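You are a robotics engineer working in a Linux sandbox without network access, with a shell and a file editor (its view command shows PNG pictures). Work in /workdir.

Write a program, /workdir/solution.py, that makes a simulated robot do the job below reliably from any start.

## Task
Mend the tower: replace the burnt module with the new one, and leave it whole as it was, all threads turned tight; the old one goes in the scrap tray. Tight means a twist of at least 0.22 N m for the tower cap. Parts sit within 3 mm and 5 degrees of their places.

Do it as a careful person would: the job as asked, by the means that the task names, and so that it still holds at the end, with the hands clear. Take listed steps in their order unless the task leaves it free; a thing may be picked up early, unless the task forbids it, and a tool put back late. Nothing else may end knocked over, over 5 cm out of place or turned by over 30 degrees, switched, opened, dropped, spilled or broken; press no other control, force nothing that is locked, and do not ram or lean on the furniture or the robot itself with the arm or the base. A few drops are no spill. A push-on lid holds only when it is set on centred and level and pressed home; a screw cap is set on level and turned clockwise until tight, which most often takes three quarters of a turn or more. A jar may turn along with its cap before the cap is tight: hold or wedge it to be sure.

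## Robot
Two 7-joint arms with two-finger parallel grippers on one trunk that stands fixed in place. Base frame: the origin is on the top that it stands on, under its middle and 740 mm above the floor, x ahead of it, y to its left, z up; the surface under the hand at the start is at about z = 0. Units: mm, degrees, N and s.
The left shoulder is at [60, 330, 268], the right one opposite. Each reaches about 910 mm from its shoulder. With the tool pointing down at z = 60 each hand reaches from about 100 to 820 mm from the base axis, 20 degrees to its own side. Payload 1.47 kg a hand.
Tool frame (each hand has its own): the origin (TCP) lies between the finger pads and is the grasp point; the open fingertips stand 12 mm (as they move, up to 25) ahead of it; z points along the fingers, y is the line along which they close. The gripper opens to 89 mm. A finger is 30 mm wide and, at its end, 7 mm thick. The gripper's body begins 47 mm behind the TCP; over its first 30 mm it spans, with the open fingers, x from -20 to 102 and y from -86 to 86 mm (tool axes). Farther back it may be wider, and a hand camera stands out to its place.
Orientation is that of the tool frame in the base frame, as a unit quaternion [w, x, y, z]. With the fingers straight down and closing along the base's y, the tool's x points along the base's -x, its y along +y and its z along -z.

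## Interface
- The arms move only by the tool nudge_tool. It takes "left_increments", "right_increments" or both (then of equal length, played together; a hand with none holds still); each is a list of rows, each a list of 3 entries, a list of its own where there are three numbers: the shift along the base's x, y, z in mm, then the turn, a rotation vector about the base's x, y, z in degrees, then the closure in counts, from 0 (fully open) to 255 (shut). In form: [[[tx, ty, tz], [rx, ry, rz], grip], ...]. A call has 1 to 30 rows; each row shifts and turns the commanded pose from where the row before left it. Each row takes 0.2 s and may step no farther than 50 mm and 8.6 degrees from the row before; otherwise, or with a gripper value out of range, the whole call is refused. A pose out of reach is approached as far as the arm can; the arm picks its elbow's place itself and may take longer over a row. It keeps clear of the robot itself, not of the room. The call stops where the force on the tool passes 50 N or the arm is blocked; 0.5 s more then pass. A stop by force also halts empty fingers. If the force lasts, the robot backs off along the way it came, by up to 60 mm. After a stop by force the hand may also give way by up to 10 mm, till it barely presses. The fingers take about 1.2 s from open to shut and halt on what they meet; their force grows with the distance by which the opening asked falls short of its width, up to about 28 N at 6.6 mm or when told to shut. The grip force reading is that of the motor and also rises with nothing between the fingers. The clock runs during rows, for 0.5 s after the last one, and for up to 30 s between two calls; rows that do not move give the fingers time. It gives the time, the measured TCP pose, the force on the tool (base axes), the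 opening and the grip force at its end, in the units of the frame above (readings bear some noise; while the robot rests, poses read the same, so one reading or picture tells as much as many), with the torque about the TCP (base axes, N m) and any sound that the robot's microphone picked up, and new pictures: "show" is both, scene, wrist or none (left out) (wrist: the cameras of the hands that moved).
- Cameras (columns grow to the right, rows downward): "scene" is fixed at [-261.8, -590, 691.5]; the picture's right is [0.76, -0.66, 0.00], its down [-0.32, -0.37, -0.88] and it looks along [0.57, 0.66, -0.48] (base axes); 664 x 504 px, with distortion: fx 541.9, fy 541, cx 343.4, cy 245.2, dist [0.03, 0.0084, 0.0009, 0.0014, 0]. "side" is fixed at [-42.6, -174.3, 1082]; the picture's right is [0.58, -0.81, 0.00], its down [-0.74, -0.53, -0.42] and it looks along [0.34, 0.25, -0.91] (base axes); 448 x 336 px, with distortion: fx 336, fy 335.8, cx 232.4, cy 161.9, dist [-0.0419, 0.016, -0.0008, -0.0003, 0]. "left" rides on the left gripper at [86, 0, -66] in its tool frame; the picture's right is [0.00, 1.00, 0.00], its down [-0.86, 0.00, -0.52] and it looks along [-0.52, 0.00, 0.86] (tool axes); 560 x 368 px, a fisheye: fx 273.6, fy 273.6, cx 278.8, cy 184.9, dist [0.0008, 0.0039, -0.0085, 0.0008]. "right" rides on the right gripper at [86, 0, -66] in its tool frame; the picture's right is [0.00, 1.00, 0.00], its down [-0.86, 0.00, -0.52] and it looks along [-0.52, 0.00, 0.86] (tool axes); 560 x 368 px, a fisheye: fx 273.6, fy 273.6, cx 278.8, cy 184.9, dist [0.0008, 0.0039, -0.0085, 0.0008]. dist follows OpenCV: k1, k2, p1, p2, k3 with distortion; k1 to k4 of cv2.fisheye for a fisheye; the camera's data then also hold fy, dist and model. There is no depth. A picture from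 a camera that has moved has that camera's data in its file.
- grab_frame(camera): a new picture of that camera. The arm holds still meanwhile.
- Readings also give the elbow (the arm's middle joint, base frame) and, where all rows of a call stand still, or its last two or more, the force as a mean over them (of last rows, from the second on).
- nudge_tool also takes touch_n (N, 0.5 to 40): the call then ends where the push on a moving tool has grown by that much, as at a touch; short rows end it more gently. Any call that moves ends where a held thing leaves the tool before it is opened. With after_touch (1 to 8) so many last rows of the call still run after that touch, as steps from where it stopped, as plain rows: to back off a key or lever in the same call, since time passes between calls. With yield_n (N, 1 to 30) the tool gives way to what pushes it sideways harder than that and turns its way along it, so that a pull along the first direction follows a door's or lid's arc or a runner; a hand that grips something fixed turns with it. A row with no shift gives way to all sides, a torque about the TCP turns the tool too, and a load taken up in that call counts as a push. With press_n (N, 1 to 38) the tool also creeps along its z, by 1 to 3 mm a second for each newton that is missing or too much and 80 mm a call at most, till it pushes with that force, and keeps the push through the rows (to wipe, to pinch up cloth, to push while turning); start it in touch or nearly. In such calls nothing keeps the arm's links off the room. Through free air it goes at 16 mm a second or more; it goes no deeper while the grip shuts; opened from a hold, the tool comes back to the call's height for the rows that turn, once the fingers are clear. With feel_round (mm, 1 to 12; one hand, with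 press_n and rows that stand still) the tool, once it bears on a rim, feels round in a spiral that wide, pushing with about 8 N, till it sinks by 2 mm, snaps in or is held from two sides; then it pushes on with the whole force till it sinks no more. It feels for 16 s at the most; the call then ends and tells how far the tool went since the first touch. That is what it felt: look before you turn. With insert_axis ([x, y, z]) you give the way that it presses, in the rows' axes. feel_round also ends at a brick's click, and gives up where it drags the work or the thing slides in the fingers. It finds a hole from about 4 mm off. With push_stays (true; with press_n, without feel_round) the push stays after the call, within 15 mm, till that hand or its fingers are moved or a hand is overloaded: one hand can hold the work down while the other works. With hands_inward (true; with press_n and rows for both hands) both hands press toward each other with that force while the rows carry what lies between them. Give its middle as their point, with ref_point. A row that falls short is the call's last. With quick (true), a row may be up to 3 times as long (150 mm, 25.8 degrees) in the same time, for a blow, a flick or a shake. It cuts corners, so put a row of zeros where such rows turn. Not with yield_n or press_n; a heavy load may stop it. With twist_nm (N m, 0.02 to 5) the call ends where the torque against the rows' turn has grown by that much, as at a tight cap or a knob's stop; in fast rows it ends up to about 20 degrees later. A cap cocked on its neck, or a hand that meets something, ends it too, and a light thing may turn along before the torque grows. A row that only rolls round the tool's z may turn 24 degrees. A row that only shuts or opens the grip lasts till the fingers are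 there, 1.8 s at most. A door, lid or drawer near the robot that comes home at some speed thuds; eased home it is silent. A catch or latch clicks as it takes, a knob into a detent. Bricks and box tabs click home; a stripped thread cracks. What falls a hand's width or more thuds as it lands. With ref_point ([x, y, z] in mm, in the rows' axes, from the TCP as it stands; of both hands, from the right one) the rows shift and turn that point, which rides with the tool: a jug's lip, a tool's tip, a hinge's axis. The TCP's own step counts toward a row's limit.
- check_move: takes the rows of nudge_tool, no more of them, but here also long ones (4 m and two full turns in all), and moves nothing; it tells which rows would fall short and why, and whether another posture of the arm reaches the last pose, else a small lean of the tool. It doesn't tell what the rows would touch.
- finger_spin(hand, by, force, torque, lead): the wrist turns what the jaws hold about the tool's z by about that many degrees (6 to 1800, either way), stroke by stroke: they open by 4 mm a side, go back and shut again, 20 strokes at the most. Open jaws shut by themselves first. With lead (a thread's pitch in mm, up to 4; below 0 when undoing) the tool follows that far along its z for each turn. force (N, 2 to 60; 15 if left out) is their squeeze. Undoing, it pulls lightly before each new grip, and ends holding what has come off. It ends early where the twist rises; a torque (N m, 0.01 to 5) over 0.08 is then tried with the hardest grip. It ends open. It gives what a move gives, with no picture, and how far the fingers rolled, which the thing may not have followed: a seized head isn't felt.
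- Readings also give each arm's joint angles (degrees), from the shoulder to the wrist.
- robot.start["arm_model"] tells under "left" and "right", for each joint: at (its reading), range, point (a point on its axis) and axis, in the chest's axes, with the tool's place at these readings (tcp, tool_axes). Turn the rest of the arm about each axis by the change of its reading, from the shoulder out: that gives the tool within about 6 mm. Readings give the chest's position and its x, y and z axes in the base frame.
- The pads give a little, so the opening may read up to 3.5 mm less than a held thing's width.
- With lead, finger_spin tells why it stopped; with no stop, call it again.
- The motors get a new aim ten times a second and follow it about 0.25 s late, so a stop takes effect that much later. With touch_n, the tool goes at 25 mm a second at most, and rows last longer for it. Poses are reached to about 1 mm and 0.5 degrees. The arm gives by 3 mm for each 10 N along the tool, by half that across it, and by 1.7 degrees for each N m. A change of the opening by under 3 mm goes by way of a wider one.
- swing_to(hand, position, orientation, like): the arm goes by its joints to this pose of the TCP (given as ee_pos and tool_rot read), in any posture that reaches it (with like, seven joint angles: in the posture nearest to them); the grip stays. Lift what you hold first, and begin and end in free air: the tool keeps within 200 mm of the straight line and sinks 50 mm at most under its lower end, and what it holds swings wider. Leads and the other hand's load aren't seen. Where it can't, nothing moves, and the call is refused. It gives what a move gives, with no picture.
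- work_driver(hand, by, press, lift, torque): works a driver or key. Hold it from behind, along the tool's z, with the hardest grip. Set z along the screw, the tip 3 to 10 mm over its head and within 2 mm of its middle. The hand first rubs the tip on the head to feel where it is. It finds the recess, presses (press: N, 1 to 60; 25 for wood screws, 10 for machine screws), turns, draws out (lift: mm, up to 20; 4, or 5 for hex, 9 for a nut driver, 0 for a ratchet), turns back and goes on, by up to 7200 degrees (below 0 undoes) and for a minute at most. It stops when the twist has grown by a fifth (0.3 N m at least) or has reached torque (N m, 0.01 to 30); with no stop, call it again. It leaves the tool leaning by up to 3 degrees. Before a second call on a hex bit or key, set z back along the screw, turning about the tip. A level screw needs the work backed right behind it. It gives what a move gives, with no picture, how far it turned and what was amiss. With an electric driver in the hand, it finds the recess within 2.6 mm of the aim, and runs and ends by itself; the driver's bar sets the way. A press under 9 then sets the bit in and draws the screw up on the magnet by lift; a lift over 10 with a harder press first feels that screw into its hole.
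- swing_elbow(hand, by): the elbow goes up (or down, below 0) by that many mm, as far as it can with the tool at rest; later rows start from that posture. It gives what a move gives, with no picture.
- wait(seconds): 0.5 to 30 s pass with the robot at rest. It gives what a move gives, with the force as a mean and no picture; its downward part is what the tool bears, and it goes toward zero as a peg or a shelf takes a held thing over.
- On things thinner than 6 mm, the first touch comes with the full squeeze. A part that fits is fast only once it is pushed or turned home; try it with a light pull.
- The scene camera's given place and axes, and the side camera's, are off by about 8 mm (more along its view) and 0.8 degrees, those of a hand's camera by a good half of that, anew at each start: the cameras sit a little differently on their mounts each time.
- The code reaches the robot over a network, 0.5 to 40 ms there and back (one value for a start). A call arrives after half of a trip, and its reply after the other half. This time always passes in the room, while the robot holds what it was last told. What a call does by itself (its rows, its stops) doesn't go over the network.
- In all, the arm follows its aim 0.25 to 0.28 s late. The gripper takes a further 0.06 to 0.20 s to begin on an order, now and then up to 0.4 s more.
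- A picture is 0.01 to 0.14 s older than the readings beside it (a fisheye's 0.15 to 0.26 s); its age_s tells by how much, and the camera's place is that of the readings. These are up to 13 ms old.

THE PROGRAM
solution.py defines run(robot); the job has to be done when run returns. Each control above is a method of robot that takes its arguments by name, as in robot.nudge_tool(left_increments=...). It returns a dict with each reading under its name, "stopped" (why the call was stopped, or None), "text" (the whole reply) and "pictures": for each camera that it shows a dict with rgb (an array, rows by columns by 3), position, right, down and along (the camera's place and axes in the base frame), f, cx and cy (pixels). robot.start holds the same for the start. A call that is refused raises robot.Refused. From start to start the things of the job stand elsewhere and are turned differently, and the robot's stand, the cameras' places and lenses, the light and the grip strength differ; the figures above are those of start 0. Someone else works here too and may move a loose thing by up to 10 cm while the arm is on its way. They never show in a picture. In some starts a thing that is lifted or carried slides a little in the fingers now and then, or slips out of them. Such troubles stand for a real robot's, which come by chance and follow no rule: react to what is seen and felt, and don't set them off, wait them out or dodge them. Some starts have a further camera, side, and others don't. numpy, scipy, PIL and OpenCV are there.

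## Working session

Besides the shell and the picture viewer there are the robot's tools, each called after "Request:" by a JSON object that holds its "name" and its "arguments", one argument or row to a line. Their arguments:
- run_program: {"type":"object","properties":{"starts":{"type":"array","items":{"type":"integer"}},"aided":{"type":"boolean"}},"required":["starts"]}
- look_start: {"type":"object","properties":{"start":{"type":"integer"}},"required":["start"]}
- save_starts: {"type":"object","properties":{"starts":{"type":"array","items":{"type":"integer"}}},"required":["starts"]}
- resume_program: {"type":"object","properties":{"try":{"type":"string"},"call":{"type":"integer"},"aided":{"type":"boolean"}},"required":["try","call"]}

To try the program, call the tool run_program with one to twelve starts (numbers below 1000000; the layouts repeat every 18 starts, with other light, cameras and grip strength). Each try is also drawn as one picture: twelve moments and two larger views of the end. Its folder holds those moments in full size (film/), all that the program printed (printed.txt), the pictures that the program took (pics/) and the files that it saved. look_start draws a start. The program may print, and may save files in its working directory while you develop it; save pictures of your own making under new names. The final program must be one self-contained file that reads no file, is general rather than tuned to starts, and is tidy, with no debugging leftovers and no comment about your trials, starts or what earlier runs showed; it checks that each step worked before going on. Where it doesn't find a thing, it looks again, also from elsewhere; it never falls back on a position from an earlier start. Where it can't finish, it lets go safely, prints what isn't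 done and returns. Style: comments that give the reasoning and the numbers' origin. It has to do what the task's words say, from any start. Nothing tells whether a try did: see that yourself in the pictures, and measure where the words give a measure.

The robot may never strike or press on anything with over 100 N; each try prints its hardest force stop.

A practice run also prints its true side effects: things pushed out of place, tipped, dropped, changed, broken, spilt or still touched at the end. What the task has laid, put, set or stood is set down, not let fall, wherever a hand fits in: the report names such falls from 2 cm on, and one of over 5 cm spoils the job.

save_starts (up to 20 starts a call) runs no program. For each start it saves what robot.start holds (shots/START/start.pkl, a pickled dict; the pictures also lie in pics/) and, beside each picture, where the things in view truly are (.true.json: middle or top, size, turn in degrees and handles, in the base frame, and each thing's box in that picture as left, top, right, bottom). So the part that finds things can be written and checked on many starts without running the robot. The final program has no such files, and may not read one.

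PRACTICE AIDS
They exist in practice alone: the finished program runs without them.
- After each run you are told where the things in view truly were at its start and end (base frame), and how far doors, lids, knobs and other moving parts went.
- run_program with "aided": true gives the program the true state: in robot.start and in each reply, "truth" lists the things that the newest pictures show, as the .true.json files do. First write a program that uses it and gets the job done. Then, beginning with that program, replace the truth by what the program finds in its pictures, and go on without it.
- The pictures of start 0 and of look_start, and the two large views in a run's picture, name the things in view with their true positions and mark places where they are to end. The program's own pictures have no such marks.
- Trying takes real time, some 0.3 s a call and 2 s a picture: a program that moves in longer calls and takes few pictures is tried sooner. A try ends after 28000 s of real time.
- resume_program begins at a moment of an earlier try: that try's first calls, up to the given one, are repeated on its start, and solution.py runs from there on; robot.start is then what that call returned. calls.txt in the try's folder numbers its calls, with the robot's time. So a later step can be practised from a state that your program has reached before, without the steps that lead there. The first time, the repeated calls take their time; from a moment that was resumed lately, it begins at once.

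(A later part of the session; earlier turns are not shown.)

```bash
cd /workdir && cat src/c_body.py src/d_room.py
```

```text
# ------------------------------------------------------------------------------ the robot's body

# Rods with round ends (one end, other end, radius) that cover the robot's outline in pictures.
# LINKS are those of the left arm at zero angles, from its shoulder; the right arm mirrors them.
LINKS = [[((0, 0, -235), (0, 0, -60), 50), ((-50, 0, -240), (-85, 0, -240), 27)],
         [((0, 20, -10), (0, 20, -10), 54)],
         [((0, -65, -5), (0, -65, 130), 52), ((0, -65, 130), (0, 0, 130), 50)],
         [((0, 0, 165), (0, 0, 240), 48), ((53, -35, 293), (53, 20, 293), 48)],
         [((53, 66, 293), (-25, 66, 370), 44), ((-25, 33, 370), (-25, 0, 370), 45)],
         [((-25, 0, 400), (-25, 0, 480), 42), ((-25, 10, 500), (-25, 65, 560), 30),
          ((-25, 65, 560), (-25, 55, 635), 34)],
         [((-25, -10, 635), (-101, -10, 635), 48), ((-101, 0, 660), (-101, 0, 735), 47)]]
HAND = [((0, 0, -125), (0, 0, -90), 41), ((0, -25, -68), (0, 25, -68), 22),    # body, palm
        ((95, 0, -84), (95, 0, -84), 24), ((80, 0, -102), (45, 0, -130), 12),  # camera, strut
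        ((-38, 0, -90), (-38, 0, -120), 25)]                                   # box opposite
HAND += [rod for y in (-1, 1) for rod in (                     # fingers, opened to about 75 mm
    ((0, 64 * y, -58), (0, 45 * y, -85), 18), ((0, 58 * y, -42), (0, 48 * y, -22), 16),
    ((-7, 41 * y, -8), (-7, 41 * y, 12), 8), ((7, 41 * y, -8), (7, 41 * y, 12), 8))]
MAST = [((0, 0, 10), (0, 0, 55), 52), ((30, 0, 100), (-80, 0, 100), 36),
        ((-7, 0, 130), (-185, 0, 800), 20), ((-140, -35, 815), (-140, 35, 815), 45)]
LEVER = 300.0  # mm that count as one radian; with it the sums below follow the robot's own moves


def balls_of(rods):
    """Rows of x, y, z, radius that stand closely enough to fill the rods."""
    return np.array([(*centre, radius) for a, b, radius in rods for centre in np.linspace(
        a, b, 1 + int(np.ceil(np.linalg.norm(np.subtract(a, b)) / radius)))])


def gap_between(balls, others):
    """The least gap for each posture; the others are given per posture, or once for all."""
    a, b = np.float32(balls), np.swapaxes(np.float32(others), -1, -2)
    square = ((a[..., :3] ** 2).sum(-1, keepdims=True) - 2 * a[..., :3] @ b[..., :3, :]
              + (b[..., :3, :] ** 2).sum(-2, keepdims=True))
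    return (np.sqrt(np.abs(square)) - a[..., 3:] - b[..., 3:, :]).min((-1, -2))


class Chain:
    """The geometry of one arm. Postures are rows of seven joint angles, many at a time."""

    def __init__(self, start, side):
        model = start["arm_model"][side]
        self.limits = np.array(model["range"], float).T
        # swing_to refuses to flip the wrist over, so the fifth and sixth joints keep to one side.
        self.limits[:, 4], self.limits[0, 5] = (-120, 120), 10
        self.points = np.array(model["point"]) + start["chest position"]
        self.axes = unit(np.array(model["axis"], float))
        self.tcp = np.array(model["tcp"]) + start["chest position"]
        self.tool = Rotation.from_matrix(np.transpose(model["tool_axes"])).as_matrix()
        # The model is given at the start's angles; turning those back restates it at zero.
        at_zero = self.forward(-np.array([model["at"]]))
        self.tcp, self.tool, self.points, self.axes, _ = (value[0] for value in at_zero)
        self.shoulder = self.points[0]
        links = [balls_of(rods) * [1, 1 if side == "left" else -1, 1, 1] for rods in LINKS]
        self.link_balls = np.vstack(links) + [*self.shoulder, 0]
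        self.link_of = np.repeat(np.arange(7), [len(link) for link in links])
        self.hand_balls = balls_of(HAND)

    def forward(self, postures):
        """TCP, tool axes, and each joint's point, axis and the turn of the link after it."""
        turned, shift = np.tile(np.eye(3), (len(postures), 1, 1)), np.zeros((len(postures), 3))
        points, axes, turns = [], [], []
        for point, axis, angles in zip(self.points, self.axes, postures.T):
            points.append(turned @ point + shift)
            axes.append(turned @ axis)
            turned = turned @ turn(angles[:, None] * axis)
            turns.append(turned)
            shift = points[-1] - turned @ point
        return (turned @ self.tcp + shift, turned @ self.tool,
                np.stack(points, 1), np.stack(axes, 1), np.stack(turns, 1))

    def jacobian(self, postures):
        tcp, tool, points, axes, _ = self.forward(postures)
        rows = np.concatenate([np.cross(axes, tcp[:, None] - points) / LEVER, axes], 2)
        return tcp, tool, np.swapaxes(rows, 1, 2)

    def solve(self, postures, position, orientation, rounds):
        """Go toward poses with the least joint motion, as the robot does; also tells who arrived."""
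        for _ in range(rounds):
            tcp, tool, jacobian = self.jacobian(postures)
            error = np.hstack([(position - tcp) / LEVER, np.radians(turn_between(tool, orientation))])
            normal = jacobian @ np.swapaxes(jacobian, 1, 2) + 1e-3 * np.eye(6)
            step = np.degrees((jacobian * np.linalg.solve(normal, error[..., None])).sum(1))
            step /= np.maximum(1, np.abs(step).max(1, keepdims=True) / 25)
            postures = (postures + step + 180) % 360 - 180
        return postures, np.linalg.norm(error, axis=1) * LEVER < 1

    def slack(self, postures):
        """Degrees to the nearest joint limit."""
        return np.minimum(postures - self.limits[0], self.limits[1] - postures).min(1)

    def agility(self, postures):
        """Near zero where the arm is stretched or folded so that it cannot go some way."""
        return np.linalg.svd(self.jacobian(postures)[2], compute_uv=False)[:, -1]

    def balls(self, postures, load=NO_BALLS):
        """The balls that cover the arm: links first, then the hand and what it holds."""
        tcp, tool, points, _, turns = self.forward(postures)
        joint, moves = self.link_of - 1, self.link_of[:, None] > 0
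        links, hand = self.link_balls, np.vstack([self.hand_balls, load])
        moved = np.einsum("nbij,bj->nbi", turns[:, joint], links[:, :3] - self.points[joint])
        centres = np.hstack([np.where(moves, moved + points[:, joint], links[:, :3]),
                             tcp[:, None] + hand[:, :3] @ np.swapaxes(tool, 1, 2)])
        return np.dstack([centres, np.tile(np.r_[links[:, 3], hand[:, 3]], (len(postures), 1))])

# ------------------------------------------------------------------------------ the room

class Room:
    """What stands in the arms' way: the job's own things, and whatever else hides the table.

    Space is free where a camera has seen the table through it. The rest counts as taken, near
    floor that was never seen bare and up to TALLEST (the leaflet, at 265, is the tallest thing).
    """
    STEP, TALLEST, CEILING = 2 * CELL, 290, 400

    def __init__(self, parts, inside):
        self.parts, self.tower, self.tray, self.tray_yaw = parts, None, None, 0.0
        self.inside = inside  # points known to lie between the walls
        self.bare = np.zeros(FLOOR.shape[:2], bool)
        self.explained = np.zeros_like(self.bare)
        self.voxels = np.float32(
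            FLOOR[::2, ::2, None] + np.arange(0, self.CEILING, self.STEP)[:, None] * UP)
        self.unseen = self.voxels[..., 2] <= self.TALLEST
        self.field = self.taken = None

    def take_in(self, view):
        # A margin round all that is not table allows for 2.5 times the camera's stated error.
        width = 2 * int(np.radians(1.0 if view.fisheye else 2.0) * view.focal[0]) + 1
        table = cv2.morphologyEx(np.uint8(view.labels == TABLE), cv2.MORPH_CLOSE, np.ones((3, 3)))
        table = cv2.erode(table, np.ones((width, width))) > 0
        self.bare |= view.read(table, view.project(FLOOR), False)
        self.unseen[self.unseen.copy()] = ~view.read(
            table, view.project(self.voxels[self.unseen]), False)
        self.field = None

    def explain(self, point, radius):
        """Floor that a known thing covers, with its rim of doubt, is no sign of another thing."""
        self.explained |= flat_distance(FLOOR, point) < radius + 20

    def update(self):
        """Work out the distance from each voxel to what is taken, and to the walls."""
        if self.field is not None:
            return
        pieces, count = ndimage.label(self.bare | self.explained)
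        table = pieces == 1 + np.argmax(ndimage.sum(self.bare, pieces, np.arange(count) + 1))
        foreign = ndimage.binary_opening(~table, np.ones((5, 5)))
        # The leaflet's board overhangs its stand by up to 60 mm.
        near = ndimage.distance_transform_edt(~foreign) * CELL < 60
        self.taken = self.unseen & near[::2, ::2, None]
        for level in range(1, self.taken.shape[2]):  # nothing floats, or overhangs beyond 45 deg
            self.taken[..., level] &= ndimage.binary_dilation(self.taken[..., level - 1])
        # The walls cannot be seen in depth, but they lie outside the hull of all that is known.
        known = np.vstack([np.argwhere(table), self.cell_of(self.inside).T])
        hull = cv2.fillConvexPoly(np.zeros(table.shape, np.uint8),
                                  cv2.convexHull(np.int32(known[:, ::-1])), 1)
        self.field = np.minimum(ndimage.distance_transform_edt(~self.taken) * self.STEP,
                                ndimage.distance_transform_edt(hull)[::2, ::2, None] * CELL)

    @staticmethod
    def cell_of(points):
        cells = np.rint((points[..., :2] - FLOOR[0, 0, :2]) / CELL).astype(int)
        return np.moveaxis(np.clip(cells, 0, np.array(FLOOR.shape[:2]) - 1), -1, 0)

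    def openness(self, point):
        """The distance from a point to the nearest space that counts as taken."""
        self.update()
        return self.field[tuple(np.rint((point - FLOOR[0, 0]) / self.STEP).astype(int))]

    def in_tray(self, point):
        return self.tray is not None and box_distance(point - self.tray, self.tray_yaw) < -10

    def floor_at(self, point):
        return TRAY_FLOOR * self.in_tray(point)

    def prospects(self, point, lenses):
        """How much of the taken space near a point each camera place might show to be free.

        Only steep rays that end on bare table count; flatter ones are mostly cut off on the way.
        """
        self.update()
        voxels = self.voxels[self.taken & (flat_distance(self.voxels[:, :, :1], point) < 160)][::3]
        rays = unit(voxels - lenses[:, None])
        ends = voxels - rays * voxels[:, 2:] / np.minimum(rays[..., 2:], -0.1)
        return np.sum((rays[..., 2] < -0.8) & self.bare[tuple(self.cell_of(ends))], axis=1)

    def posts(self, ignored):
        """The known things as upright cylinders: middle, radius, height."""
        posts = [(part.centre, RADIUS + 2, part.top) for part in self.parts
                 if part.place not in ("hand", "lost", *ignored) and part not in ignored]
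        if self.tower is not None and "rod" not in ignored:
            posts += [(self.tower, 4, ROD_TOP), (self.tower, RADIUS + 2, LOWEST_SEAT + 5),
                      (self.tower, PLATE_RADIUS, PLATE_HEIGHT)]
        return posts

    def clearance(self, balls, ignored=()):
        """The least distance, for each posture, from its balls to the things in the room."""
        self.update()
        centres, radii = balls[..., :3], balls[..., 3]
        index = np.moveaxis((centres - FLOOR[0, 0]) / self.STEP, -1, 0)
        distance = ndimage.map_coordinates(self.field, index, order=1, mode="nearest")
        walls = [(flat_distance(centres, middle) - radius, height)
                 for middle, radius, height in self.posts(ignored)]
        if self.tray is not None:
            walls.append((np.abs(box_distance(centres - self.tray, self.tray_yaw)), TRAY_SIZE[2]))
        for beside, height in walls:
            distance = np.minimum(distance, np.hypot(np.maximum(beside, 0),
                                                     np.maximum(centres[..., 2] - height, 0)))
        return (distance - radii).min(-1)
```

```bash
cd /workdir && cat src/e_arm.py
```

```text
# ------------------------------------------------------------------------------ the arms

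SHUT, AJAR, OPEN = 255, 80, 38       # closures; the last two leave about 62 and 75 mm
LENS = np.array([86.0, 0.0, -66.0])  # the hand camera's stated place in the tool frame


def hand_axes(heading, lean=0.0):
    """The tool's orientations for headings (where its camera looks), fingers leaning that way."""
    return turn(np.multiply.outer(heading, UP)) @ turn([0, 180 - lean, 0])


class Rig:
    """The robot and its latest readings."""

    def __init__(self, robot):
        self.robot, self.reading = robot, robot.start

    def call(self, control, **arguments):
        try:
            self.reading = getattr(self.robot, control)(**arguments)
        except self.robot.Refused as refusal:
            raise Retry(f"{control} was refused: {refusal}") from refusal
        return self.reading["stopped"]


class Arm(Chain):
    """One arm's readings, moves and camera."""

    def __init__(self, rig, side):
        super().__init__(rig.reading, side)
        self.rig, self.side = rig, side
        self.closure, self.grip = 0, None
        self.clear_height = 0.0  # where it is safe to move sideways from the present place
        self.mount = None        # the camera's error on its mount, once measured
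        self.lens_axes = self.orientation.T @ View(rig.reading["pictures"][side]).axes

    def read(self, name):
        return np.array(self.rig.reading[f"{self.side}_{name}"], float)

    @property
    def position(self):
        return self.read("ee_pos")

    @property
    def orientation(self):
        return Rotation.from_quat(np.roll(self.read("tool_rot"), -1)).as_matrix()

    @property
    def posture(self):
        return self.read("joint angles")

    @property
    def load(self):
        return self.grip.balls if self.grip else NO_BALLS

    def play(self, steps, **options):
        """Run steps of shift and turn; tells why they were stopped, or None."""
        rows = [[list(step[:3]), list(step[3:]), self.closure] for step in np.array(steps).tolist()]
        for first in range(0, len(rows), 30):
            increments = {f"{self.side}_increments": rows[first:first + 30]}
            stopped = self.rig.call("nudge_tool", **increments, **options)
            if stopped:
                return stopped
        return None

    def go(self, position, orientation=None, pace=20.0, **options):
        """Move in a line. Going by the difference to the readings cancels the arm's steady sag."""
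        rotation = np.zeros(3) if orientation is None else turn_between(self.orientation, orientation)
        return self.play(steps_of(position - self.position, rotation, pace, 6.0), **options)

    def settle(self, position, orientation, tolerance=0.3):
        """Move, then correct till the readings agree; friction swallows some small steps."""
        for _ in range(6):
            shift, rotation = position - self.position, turn_between(self.orientation, orientation)
            if max(*np.abs(shift) * [1, 1, 0.4], *np.abs(rotation) * 0.5) < tolerance:
                return
            if self.play(steps_of(shift, rotation, 15.0, 6.0) + [np.zeros(6)] * 2):
                raise Retry("the hand was stopped on its way")

    def lower(self, depth, beyond=0.0, touch=8.0):
        """Go down by feel, slowly round the depth at which a touch is expected (if beyond)."""
        slow = min(beyond, depth)
        steps = steps_of((slow - depth) * UP, np.zeros(3), 5.0, 1.0) if depth > slow else []
        if beyond:
            steps += steps_of(-(slow + beyond) * UP, np.zeros(3), 1.5, 1.0)
        return self.play(steps, touch_n=touch)

    def roll(self, degrees, lead=0.0, **options):
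        """Turn the upright hand anticlockwise as seen from above; tells how far it got."""
        before, axis = self.orientation, -self.orientation[:, 2]
        self.play(steps_of(lead * degrees / 360 * UP, degrees * axis, 5.0, 20.0), **options)
        short = (degrees - turn_between(before, self.orientation)[2]) * np.sign(degrees)
        return abs(degrees) - ((short + 20) % 360 - 20)

    def set_fingers(self, closure):
        if closure != self.closure:
            self.closure = closure
            self.play([np.zeros(6)])

    def holds_part(self):
        return 2 * RADIUS - 5 < self.read("opening") < 2 * RADIUS + 3  # the pads give by 3.5

    def twist(self, readings=1):
        """The torque against a clockwise turn. One reading has about 0.03 N m of noise."""
        torques = [self.read("wrist_torque")[2]]
        for _ in range(readings - 1):
            self.rig.call("wait", seconds=0.5)
            torques.append(self.read("wrist_torque")[2])
        return np.mean(torques)

    def rise(self):
        if self.position[2] < self.clear_height - 5:
            return self.go(at_height(self.position, self.clear_height), pace=10.0)
        return None

    def can_follow(self, positions, orientations):
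        """Ask the robot, which knows its body best, whether these poses are in reach in turn."""
        positions = np.vstack([self.position, positions])
        orientations = np.vstack([[self.orientation], orientations])
        steps = zip(np.diff(positions, axis=0), turn_between(orientations[:-1], orientations[1:]))
        rows = [[shift.tolist(), rotation.tolist(), self.closure] for shift, rotation in steps]
        reply = self.rig.robot.check_move(**{f"{self.side}_increments": rows})
        return "fall short" not in reply["text"]

    def swing(self, goal):
        """Go straight in joint angles, in pieces that keep within what swing_to allows."""
        postures = np.linspace(self.posture, goal, 9)
        tcp = self.forward(postures)[0]
        bulge = np.linalg.norm(tcp - np.linspace(tcp[0], tcp[-1], 9), axis=1).max()
        if bulge > 100 or tcp[:, 2].min() < min(tcp[0, 2], tcp[-1, 2]) - 25:
            self.swing(postures[4])
            self.swing(goal)
        elif not self.try_swing(goal):
            count = 2 + int(np.abs(goal - self.posture).max() / 20)
            for posture in np.linspace(self.posture, goal, count)[1:]:
                if not self.try_swing(posture):
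                    self.steer(posture)

    def try_swing(self, goal):
        (tcp,), (tool,) = self.forward(goal[None])[:2]
        quaternion = np.roll(Rotation.from_matrix(tool).as_quat(), 1)
        try:
            stopped = self.rig.call("swing_to", hand=self.side, position=tcp.tolist(),
                                    orientation=quaternion.tolist(), like=goal.tolist())
        except Retry:
            return False
        if stopped:
            raise Retry("the arm was stopped on its way")
        return True

    def steer(self, goal):
        """Make a short swing by rows, provided that they take the elbow much the same way."""
        tcp, tool = self.forward(goal[None])[:2]
        outcome = self.solve(self.posture[None], tcp, tool, 10)[0]
        elbows = self.forward(np.vstack([goal, outcome]))[2][:, 3]
        if np.linalg.norm(elbows[0] - elbows[1]) > 40 or not self.can_follow(tcp, tool):
            raise Retry("the robot refused the way")
        if self.go(tcp[0], tool[0], pace=15.0):
            raise Retry("the arm was stopped on its way")

    def view(self):
        """A picture from the hand at rest, placed by the tool's reading and the measured mount."""
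        self.rig.call("wait", seconds=0.7)  # the arm's lag and the picture's age
        view = View(self.rig.robot.grab_frame(camera=self.side)["pictures"][self.side])
        view.given = self.position + self.orientation @ LENS, self.orientation @ self.lens_axes
        view.remount(np.zeros(6) if self.mount is None else self.mount)
        return view


def steps_of(shift, rotation, longest, widest):
    count = int(np.ceil(max(np.linalg.norm(shift) / longest, np.linalg.norm(rotation) / widest, 1)))
    return [np.r_[shift, rotation] / count] * count


@dataclass
class Station:
    """A run of tool poses that one arm can follow, such as down to a part, and its postures."""
    arm: Arm
    positions: np.ndarray
    orientations: np.ndarray
    postures: np.ndarray
    cost: float

    @property
    def heading(self):
        return azimuth_of(self.orientations[0, :, 1]) - 90


class Pilot:
    """Chooses postures and routes that keep both arms clear of the room and of each other."""
    WEIGHTS = np.array([1, 1, 0.8, 1, 0.5, 0.5, 0.25])  # roughly how far each joint moves things
    LEAST_GAP, TRAVEL_GAP = 5.0, 22.0

    def __init__(self, arms, room):
        self.arms, self.room = arms, room
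        self.random = np.random.default_rng(0)
        self.latest, self.shunned = None, []  # stations; the shunned ones led to a setback

    def other(self, arm):
        return self.arms[arm is self.arms[0]]

    def fixtures(self, arm):
        """The parts of the robot that cannot get out of an arm's way."""
        other = self.other(arm)
        return np.vstack([balls_of(MAST), other.link_balls[other.link_of == 0], [*other.shoulder, 54]])

    def travel(self, a, b):
        return np.linalg.norm((a - b) * self.WEIGHTS, axis=-1)

    def gaps(self, arm, postures, load, ignored=(), obstacles=NO_BALLS):
        """Each posture's least distance to the room, the robot, the arm itself and the table."""
        balls = arm.balls(postures, load)
        link = np.r_[arm.link_of, np.full(balls.shape[1] - len(arm.link_of), 7)]
        # Fingertips and load are meant to come down to the table; all that is behind them is not.
        bulk = balls[:, np.r_[arm.link_of > 2, arm.hand_balls[:, 2] < -30, np.zeros(len(load), bool)]]
        # The robot picks its elbow's place itself, up to some 20 mm from where it is expected.
        padded = balls + np.outer((link == 3) | (link == 4), [0, 0, 0, 20])
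        return np.min([self.room.clearance(padded[:, link > 2], ignored),
                       gap_between(balls[:, link > 0], np.vstack([self.fixtures(arm), obstacles])),
                       gap_between(balls[:, link == 7], balls[:, link < 6]),
                       gap_between(balls[:, (link == 5) | (link == 6)], balls[:, link < 3]),
                       (bulk[..., 2] - bulk[..., 3]).min(1)], axis=0)

    def plan(self, arm, positions, orientations, costs=0.0, load=NO_BALLS, **surroundings):
        """The best of several runs of poses (arrays: run by pose) for an arm, or None."""
        run = np.arange(max(700, 6 * len(positions))) % len(positions)
        # Seven joints reach a pose in many ways: try from near the present posture and from afar.
        near = arm.posture + self.random.normal(0, 25, (len(run), 7))
        afar = self.random.uniform([-170, -80, -170, 40, -60, 40, -170],
                                   [170, 80, 170, 140, 60, 130, 170], (len(run), 7))
        postures = np.where(self.random.random((len(run), 1)) < 0.4, near, afar)
        history, worst = np.zeros((len(run), 0, 7)), np.tile([50.0, 40.0, 1.0], (len(run), 1))
        for step in range(positions.shape[1]):
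            postures, able = arm.solve(postures, positions[run, step], orientations[run, step],
                                       4 if step else 25)
            able &= arm.slack(postures) > 8
            if step:  # a leap means that a joint has gone round through its limit
                able &= np.abs(postures - history[:, -1]).max(1) < 60
            gaps = np.full(len(run), -1.0)
            if able.any():
                gaps[able] = self.gaps(arm, postures[able], load, **surroundings)
            worst = np.minimum(worst, np.c_[gaps, arm.slack(postures), arm.agility(postures)])
            keep = (gaps > self.LEAST_GAP) & (worst[:, 2] > 0.08)
            if not keep.any():
                return None
            history = np.hstack([history, postures[:, None]])[keep]
            run, postures, worst = run[keep], postures[keep], worst[keep]
        # Little room, a joint near its limit, an awkward posture, a low elbow and a long way cost.
        elbow = arm.forward(postures)[2][:, 3, 2]
        cost = ((np.array([30, 12, 0.2]) / worst).sum(1) + np.maximum(430 - elbow, 0) / 150
                + self.travel(history[:, 0], arm.posture) / 150
                + np.broadcast_to(costs, len(positions))[run])
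        for station in self.shunned:
            cost += 1.5 * (station.arm is arm) * (self.travel(history[:, 0], station.postures[0]) < 20)
        best = np.argmin(cost)
        return Station(arm, positions[run[best]], orientations[run[best]], history[best], cost[best])

    def between(self, a, b, spacing):
        return np.linspace(a, b, 2 + int(self.travel(a, b) / spacing))

    def route(self, arm, goal, obstacles=NO_BALLS):
        """Postures to swing through to a goal: straight if that is clear, else round about."""
        ends = np.array([arm.posture, goal])
        end_tcps, end_tools = arm.forward(ends)[:2]
        end_gaps = self.gaps(arm, ends, arm.load, obstacles=obstacles)

        def passable(postures):
            # Out of a tight place the gap has to grow; the fingers never tip much beyond level.
            tcp, tool = arm.forward(postures)[:2]
            opening_up = end_gaps - 3 + 0.1 * np.linalg.norm(tcp[:, None] - end_tcps, axis=2)
            need = np.minimum(self.TRAVEL_GAP, opening_up.min(1))
            return ((self.gaps(arm, postures, arm.load, obstacles=obstacles) > need)
                    & (tool[:, 2, 2] < -0.3) & (tcp[:, 2] > min(70, *end_tcps[:, 2] - 5)))

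        def advance(tree, target):
            """Grow a tree of ways toward a posture, stopping well short of what is in the way."""
            way = min(tree, key=lambda way: self.travel(way[-1], target))
            line = self.between(way[-1], target, 2.0)
            clear = np.argmin(np.r_[passable(line), False])
            if clear == len(line) or clear > 5:
                way = way + [line[-1 if clear == len(line) else clear * 2 // 3]]
                tree.append(way)
            return way

        # Two trees, one from each end, reach for random postures over the ends and for each other.
        lifted = np.vstack([arm.solve(ends, end_tcps + lift * UP, end_tools, 10)[0]
                            for lift in (60, 130, 220, 320)])
        trees = [[[ends[0]]], [[ends[1]]]]
        for attempt in range(400):
            side, blend = attempt % 2, self.random.random()
            target = (blend * self.random.choice(lifted) + (1 - blend) * self.random.choice(lifted)
                      + self.random.normal(0, self.random.uniform(0, min(10 + attempt, 70)), 7))
            target = [*ends, *lifted, target][min(attempt, 2 + len(lifted))]
            out = advance(trees[side], np.clip(target, arm.limits[0] + 5, arm.limits[1] - 5))
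            back = advance(trees[1 - side], out[-1])
            if np.allclose(out[-1], back[-1]):
                break
        else:
            raise Retry(f"the {arm.side} arm found no clear route")
        way, corners = (out + back[-2::-1])[::-1 if side else 1], []
        while len(way) > 1:  # cut all the corners that can be cut
            way = way[next(i for i in range(len(way) - 1, 0, -1)
                           if i == 1 or passable(self.between(way[0], way[i], 2.0)).all()):]
            corners.append(way[0])
        return corners

    def standing(self, arm):
        return arm.balls(arm.posture[None])[0]

    def drive(self, arm, goal):
        arm.clear_height = 0.0
        if self.travel(arm.posture, goal) > 0.5:
            for posture in self.route(arm, goal, self.standing(self.other(arm))):
                arm.swing(posture)

    def make_way(self, arm, needed, wanted):
        """Fold an idle arm away from the balls that the other one needs, or would like, to pass."""
        radius, bearing, height, heading = self.random.uniform(
            [180, -180, 360, -90], [450, 180, 620, 90], (150, 4)).T
        positions = (at_height(arm.shoulder, 0) + radius[:, None] * toward(bearing)
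                     + height[:, None] * UP)
        orientations = hand_axes(bearing + 180 + heading)
        outward = unit(arm.shoulder * [5, 1, 0])  # ahead and to its own side it is least in the way
        moving, rests = self.standing(arm)[np.sum(arm.link_of == 0):], []
        for balls, gap, cost in ((wanted, 110, 0), (wanted, 60, 1), (needed, 50, 3),
                                 (needed, 20, 7), (needed, 0, 14)):
            if gap_between(moving, balls) > min(gap + 10, 70):
                rests.append(Station(arm, None, None, [arm.posture], cost + 3))
                break
            rests.append(self.plan(arm, positions[:, None], orientations[:, None],
                                   cost + 1 - toward(bearing) @ outward, arm.load,
                                   obstacles=balls + [0, 0, 0, gap]))
        for rest in sorted(filter(None, rests), key=lambda rest: rest.cost)[:3]:
            with suppress(Retry):
                return self.drive(arm, rest.postures[0])
        raise Retry(f"the {arm.side} arm cannot get out of the way")

    @staticmethod
    def swept(arm, postures, grain):
        """The balls of many postures, thinned out to the largest in each cube of some size."""
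        balls = arm.balls(postures, arm.load).reshape(-1, 4)
        balls = balls[np.argsort(-balls[:, 3])]
        return balls[np.unique(balls[:, :3] // grain, axis=0, return_index=True)[1]]

    def arrive(self, station):
        """Bring an arm to the first pose of a station, with the other arm out of its way."""
        arm, other, self.latest = station.arm, self.other(station.arm), station
        needed = self.swept(arm, station.postures, 10)
        way = [arm.posture, *self.route(arm, station.postures[0]), station.postures[0]]
        passed = np.vstack([self.between(a, b, 15.0) for a, b in zip(way, way[1:])])
        try:
            self.make_way(other, needed, np.vstack([needed, self.swept(arm, passed, 40)]))
        except Retry:  # this arm hems the other one in, so it has to step back first
            self.make_way(arm, self.standing(other), self.standing(other) + [0, 0, 0, 150])
            self.make_way(other, needed, needed)
        self.drive(arm, station.postures[0])
        arm.clear_height = station.positions[0, 2]
        if len(station.positions) > 1 and not arm.can_follow(station.positions, station.orientations):
            raise Retry(f"the {arm.side} arm would fall short from this posture")

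    def viewpoint(self, arm, point, aims, leans, judge, open_sight):
        """A station that has a point at one of the aims (tool frame); judge prices lens places."""
        headings = np.arange(0, 360, 15.0)
        orientations = np.vstack([hand_axes(headings, lean) for lean in leans])
        stations = []
        for rank, aim in enumerate(np.array(aims, float)):
            positions = point - orientations @ aim
            # Thin balls along the line of sight, up to 190 mm from the point, keep it open.
            lengths = np.arange(120, open_sight * np.linalg.norm(aim - LENS) - 190, 40)[:, None]
            sight = np.c_[LENS + lengths * unit(aim - LENS), np.full(len(lengths), 5)]
            stations.append(self.plan(arm, positions[:, None], orientations[:, None],
                                      rank + judge(positions + orientations @ LENS), sight))
            if stations[-1] and stations[-1].cost < rank + 3.5:  # the next cannot be much better
                break
        return cheapest(stations)


def cheapest(stations):
    return min(filter(None, stations), key=lambda station: station.cost, default=None)
```

```bash
cd /workdir && cat src/f_eyes.py
```

```text
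# ------------------------------------------------------------------------------ keeping track

FAR_AIMS = [(-110, 0, 280), (-150, 0, 370), (-190, 0, 450)]  # where a thing looked at lies in the
CLOSE_AIMS = [(0, 0, 70), (-50, 0, 85), (-110, 0, 110)]      # tool frame; later ones are fallbacks


class Scout:
    """Finds out where the things are, and keeps the room's map."""

    def __init__(self, robot):
        self.rig = Rig(robot)
        self.arms = [Arm(self.rig, side) for side in ("left", "right")]
        self.arm = self.arms[0]  # the one at work
        seats = LOWEST_SEAT + MODULE_STEP * np.arange(4)
        self.parts = [Part("burnt module", GREEN, seats[0]), Part("new module", GREEN, seats[0]),
                      Part("orange module", ORANGE, seats[1]), Part("red module", RED, seats[2]),
                      Part("cap", DARK, seats[3])]
        self.burnt, self.new, self.orange, self.red, self.cap = self.parts

        # Wherever the robot and the cameras are, with a little air round them, there is no wall.
        body = np.vstack([balls_of(MAST)] + [arm.balls(arm.posture[None])[0] for arm in self.arms])
        inside = body[:, None, :3] + (body[:, None, 3:] + 40) * toward(np.arange(0, 360, 45.0))
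        cameras = [picture["position"] for picture in robot.start["pictures"].values()]
        self.room = Room(self.parts, np.vstack([inside.reshape(-1, 3), cameras]))
        for ball in body[body[:, 2] < 140]:
            self.room.explain(ball, ball[3] + 15)
        self.pilot = Pilot(self.arms, self.room)
        self.looks = []  # points looked at, and from which direction

    def look(self, point, aims=FAR_AIMS, leans=(0, -15, 15), either_arm=True, exploring=False):
        """A hand camera's picture of a point, from another side than earlier looks there.

        Exploring, it seeks the side that clears the most doubt about the space round the point.
        """
        used = [side for seen, side in self.looks if np.linalg.norm(seen - point) < 50][-4:]

        def judge(lenses):
            sides = unit(lenses - point)
            costs = 4 * np.max([0.8 - np.linalg.norm(sides - side, axis=1) for side in used]
                               + [np.zeros(len(lenses))], axis=0)
            if exploring:
                gains = self.room.prospects(point, lenses)
                costs = costs / 2 + 8 * (1 - gains / max(gains.max(), 1))
            return costs

        station = self.pilot.viewpoint(self.arm, point, aims, leans, judge, not exploring)
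        if either_arm and (station is None or station.cost > 6):  # changing arms takes long
            station = cheapest([station, self.pilot.viewpoint(
                self.pilot.other(self.arm), point, aims, leans, lambda lenses: judge(lenses) + 3,
                not exploring)])
        if station is None:
            raise Retry("no hand can get a view of that place")
        self.pilot.arrive(station)
        if not self.arm.grip:
            self.arm = station.arm
        view = station.arm.view()
        self.looks.append((point, unit(view.position - point)))
        self.room.take_in(view)
        return view

    def explore(self, point):
        self.look(at_height(point, 20), leans=(-15, 0, 10, 20), exploring=True)

    def fixed_views(self):
        robot = self.rig.robot
        names = [name for name in ("scene", "side") if name in robot.start["pictures"]]
        return [View(robot.grab_frame(camera=name)["pictures"][name]) for name in names]

    def search(self, name, spot, views=(), near=None):
        """Find a thing with a hand camera aimed at it. spot(view) gives a score, a place and more.

        Hints from the given and the fixed pictures are followed up first, then the least seen
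        parts of the table. Gives what spot gave, less the score.
        """
        tried, hints = [], [spot(view)[:2] for view in views] + [(0.45, near)]
        for attempt in range(14):
            if attempt % 3 == 1:  # the arms have moved since, and may have uncovered it
                hints += [spot(view)[:2] for view in self.fixed_views()]
            open_hints = [(score - 0.3 * sum(flat_distance(point, t) < 60 for t in tried), point)
                          for score, point in hints if score > 0.25 and point is not None]
            score, point = best_of(open_hints)[:2]
            point = at_height(point if score > 0.1 else self.least_seen(tried), 20)
            tried.append(point)
            try:
                score, *found = spot(self.look(point))
            except Retry:
                continue
            dbg('search', name, point, score, found)
            if score > 0.55 and flat_distance(found[0], point) < 130:
                return found
            hints.append((score, found[0]))
        raise Trouble(f"the {name} cannot be found")

    def least_seen(self, tried):
        """The place on the table within reach that is farthest from where a hand has looked."""
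        bases = [arm.shoulder for arm in self.arms]
        cells = FLOOR[ndimage.binary_closing(self.room.bare, iterations=20)]
        cells = cells[np.min([flat_distance(cells, base) for base in bases], 0) < 650]
        if not len(cells):
            raise Trouble("the table cannot be seen")
        apart = np.min([flat_distance(cells, point) for point in tried + bases], 0)
        return cells[np.argmax(np.minimum(apart, 300) - 0.2 * flat_distance(cells, [0, 0]))]

    def spot_part(self, view, part, axes):
        """The best score, foot and axis for a part that rests somewhere with one of some axes."""
        room, found = self.room, []
        others = [other.centre for other in self.parts
                  if other.place in ("table", "tray") and other is not part] + [room.tower]
        for point in patches(view, part.colour, part.height / 2 + 3):
            floor = room.floor_at(point)
            if min(flat_distance(others, point)) > 35 and (floor or table_around(view, point, 42) > 0.3):
                found += [fit_resting([view], part, at_height(point, floor), axis) for axis in axes]
        return best_of(found)

    def find_tray(self, views=()):
        self.note_tray(*self.search("scrap tray", spot_tray, views, self.room.tray))

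    def note_tray(self, middle, yaw):
        self.room.tray, self.room.tray_yaw = middle, yaw
        self.room.explain(middle, np.hypot(*TRAY_SIZE[:2]) / 2)

    def note_tower(self, foot, parts):
        self.room.tower = foot
        self.room.explain(foot, PLATE_RADIUS)
        for part in parts:
            part.place, part.foot, part.axis = "rod", at_height(foot, part.seat), UP

    def note_part(self, part, foot, axis):
        part.foot, part.axis = foot, axis
        part.place = "tray" if self.room.in_tray(part.centre) else "table"
        self.room.explain(part.centre, RADIUS + 10)

    def on_rod(self):
        return [part for part in self.parts if part.place == "rod"]

    def survey(self):
        """Find the things, and see the table round them from several sides."""
        for arm in self.arms:  # up and away from whatever stands unseen below
            arm.closure, arm.clear_height = OPEN, Room.TALLEST + 70
            arm.go(at_height(arm.position, max(arm.position[2], arm.clear_height)))
        views = [View(picture) for picture in self.rig.robot.start["pictures"].values()]
        for view in views:
            self.room.take_in(view)
        stack = [self.burnt, self.orange, self.red, self.cap]
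        foot, _ = self.search("tower", lambda view: spot_tower(view, stack_shape(stack)), views)
        self.note_tower(foot, stack)
        for _ in range(2):
            with suppress(Retry):
                views.append(self.look(at_height(foot, 20)))
        self.find_tray(views)
        self.note_part(self.new, *self.search(
            self.new.name, lambda view: self.spot_part(view, self.new, [UP]), views))
        for site in (foot, self.new.foot, self.room.tray) * 2:
            # The camera swings round the hand on a radius of 120 mm, 110 mm over what it holds.
            dbg('room at', site, self.room.openness(at_height(site, 150)))
            if self.room.openness(at_height(site, 150)) < 135:
                with suppress(Retry):
                    self.explore(site)

    def calibrate(self, part):
        """Measure the hand camera's mount, and with it exactly where the part or its tower is."""
        stack = self.on_rod() if part.place == "rod" else []
        shape, foot = (stack_shape(stack), self.room.tower) if stack else (part.shape, part.foot)
        colours, point = [band[3] for band in shape], at_height(part.centre, 120 if stack else 25)
        # A shift along the camera's axis shows only in what lies far from the picture's middle.
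        views = [self.look(point, np.add(CLOSE_AIMS, aside), leans, either_arm=False)
                 for aside, leans in (((0, 0, 0), (0, -10)), ((20, 110, 0), (0, -10)),
                                      ((20, -110, 0), (0, -10)), ((70, 0, 0), (0, 10)),
                                      ((0, 0, 0), (LEAN, 20)))]
        guess = np.mean([fit_pose([view], shape, foot, part.axis, colours, LEVEL, doubt=16)[0]
                         for view in views], axis=0)
        mount, foot, share = fit_mount(views, shape, guess, part.axis, colours)
        dbg('calib', self.arm.side, mount, foot, share)
        if share < 0.5:
            part.place = "rod" if stack else "lost"
            raise Retry("the close pictures do not agree with each other")
        self.arm.mount = mount
        if stack:
            self.note_tower(foot, stack)
        else:
            self.note_part(part, foot, part.axis)

    def refresh(self, part):
        """Look at a loose part from where the hand is; tells how far it is from where it was."""
        before = part.foot
        score, foot, axis = self.spot_part(self.arm.view(), part, [part.axis])
        dbg('refresh', part.name, score, foot, axis, before)
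        if score < (0.2 if part.place == "tray" else 0.55) or flat_distance(foot, before) > 120:
            part.place = "lost"
            raise Retry(f"the {part.name} is not where it was")
        self.note_part(part, foot, axis)
        return flat_distance(foot, before)

    def spot_on_rod(self, view, part):
        """Note a part as on the rod, in its seat or caught at the thread, if the view shows it."""
        found = []
        for height in (part.seat, ROD_TOP - 14, ROD_TOP - 7):
            foot = at_height(self.room.tower, height)
            foot = fit_pose([view], part.shape, foot, UP, (part.colour,), UP[None], doubt=5)[0]
            found.append((outline_share(view, part.shape, foot, UP, (part.colour,)), foot))
        share, foot = best_of(found)[:2]
        dbg('on rod?', part.name, [(round(f[0], 2), round(f[1][2] - part.seat, 1)) for f in found])
        if share > 0.3:
            part.place, part.foot, part.axis = "rod", foot, UP
        return share > 0.3

    def find_again(self, part):
        """Find a part that has slipped or been moved, and see which way up it is."""
        if flat_distance(part.foot, self.room.tower) < 40:
            if self.spot_on_rod(self.look(at_height(self.room.tower, 120), CLOSE_AIMS), part):
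                return
        axes = [UP, -UP, *toward(np.arange(0, 360, 45.0))]
        self.note_part(part, *self.search(
            part.name, lambda view: self.spot_part(view, part, axes), near=part.foot))
        try:
            views = [self.look(part.centre, CLOSE_AIMS) for _ in range(2)]
        except Retry:  # out of a hand's reach for now; the far picture has to do
            return
        point = at_height(part.centre, self.room.floor_at(part.centre))
        self.note_part(part, *best_of([fit_resting(views, part, point, axis) for axis in axes])[1:])
        dbg('found again', part.name, part.foot, part.axis)

    def check_grip(self):
        """Make sure that the hand still has its part, and follow the part if it has slid."""
        arm, grip = self.arm, self.arm.grip
        part, view = grip.part, self.arm.view()
        self.check_hold()
        tcp, axes, colours = arm.position, arm.orientation, (part.colour, DARK)
        part.axis = axes @ grip.axis
        # Between flat pads a part can slide down, and tip about the tool's y. What seems to be
        # a shift along the line of sight or across the pads is the error of the camera's mount.
        ways = np.array([unit(part.centre - view.position), axes[:, 1], UP])

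        def fit(drop, *freedom):
            pose = fit_pose([view], part.shape, part.foot - drop * UP, part.axis, colours, *freedom)
            return outline_share(view, part.shape, *pose, colours), *pose

        still = fit(0, ways[:2], NO_AXES, 3)
        moved = best_of([fit(drop, ways, ways[1:2], 6) for drop in range(0, 36, 7)])
        slid = moved[0] > max(1.5 * still[0], 0.25)
        share, foot, axis = moved if slid else still
        shift = np.linalg.solve(ways.T, foot - part.foot)
        dbg('grip', part.name, 'shift', shift, 'tip', angle(axis, part.axis), 'shares', still[0], moved[0], 'open', arm.read('opening'), 'SLID' * bool(slid))
        if slid:
            grip.foot, grip.axis = (part.foot + shift[2] * UP - tcp) @ axes, axis @ axes
            grip.slid += abs(shift[2]) / 2 + angle(axis, part.axis)
        elif share > 0.5:
            arm.mount[:3] -= 0.4 * (foot - part.foot) @ view.axes
        return view

    def check_hold(self):
        """Tell the height of the held part's foot, or raise if the fingers have lost it."""
        arm, part = self.arm, self.arm.grip.part
        part.foot = arm.position + arm.orientation @ arm.grip.foot
        if not arm.holds_part():
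            part.place, arm.grip = "lost", None
            raise Retry(f"the {part.name} is not in the fingers")
        return part.foot[2]
```

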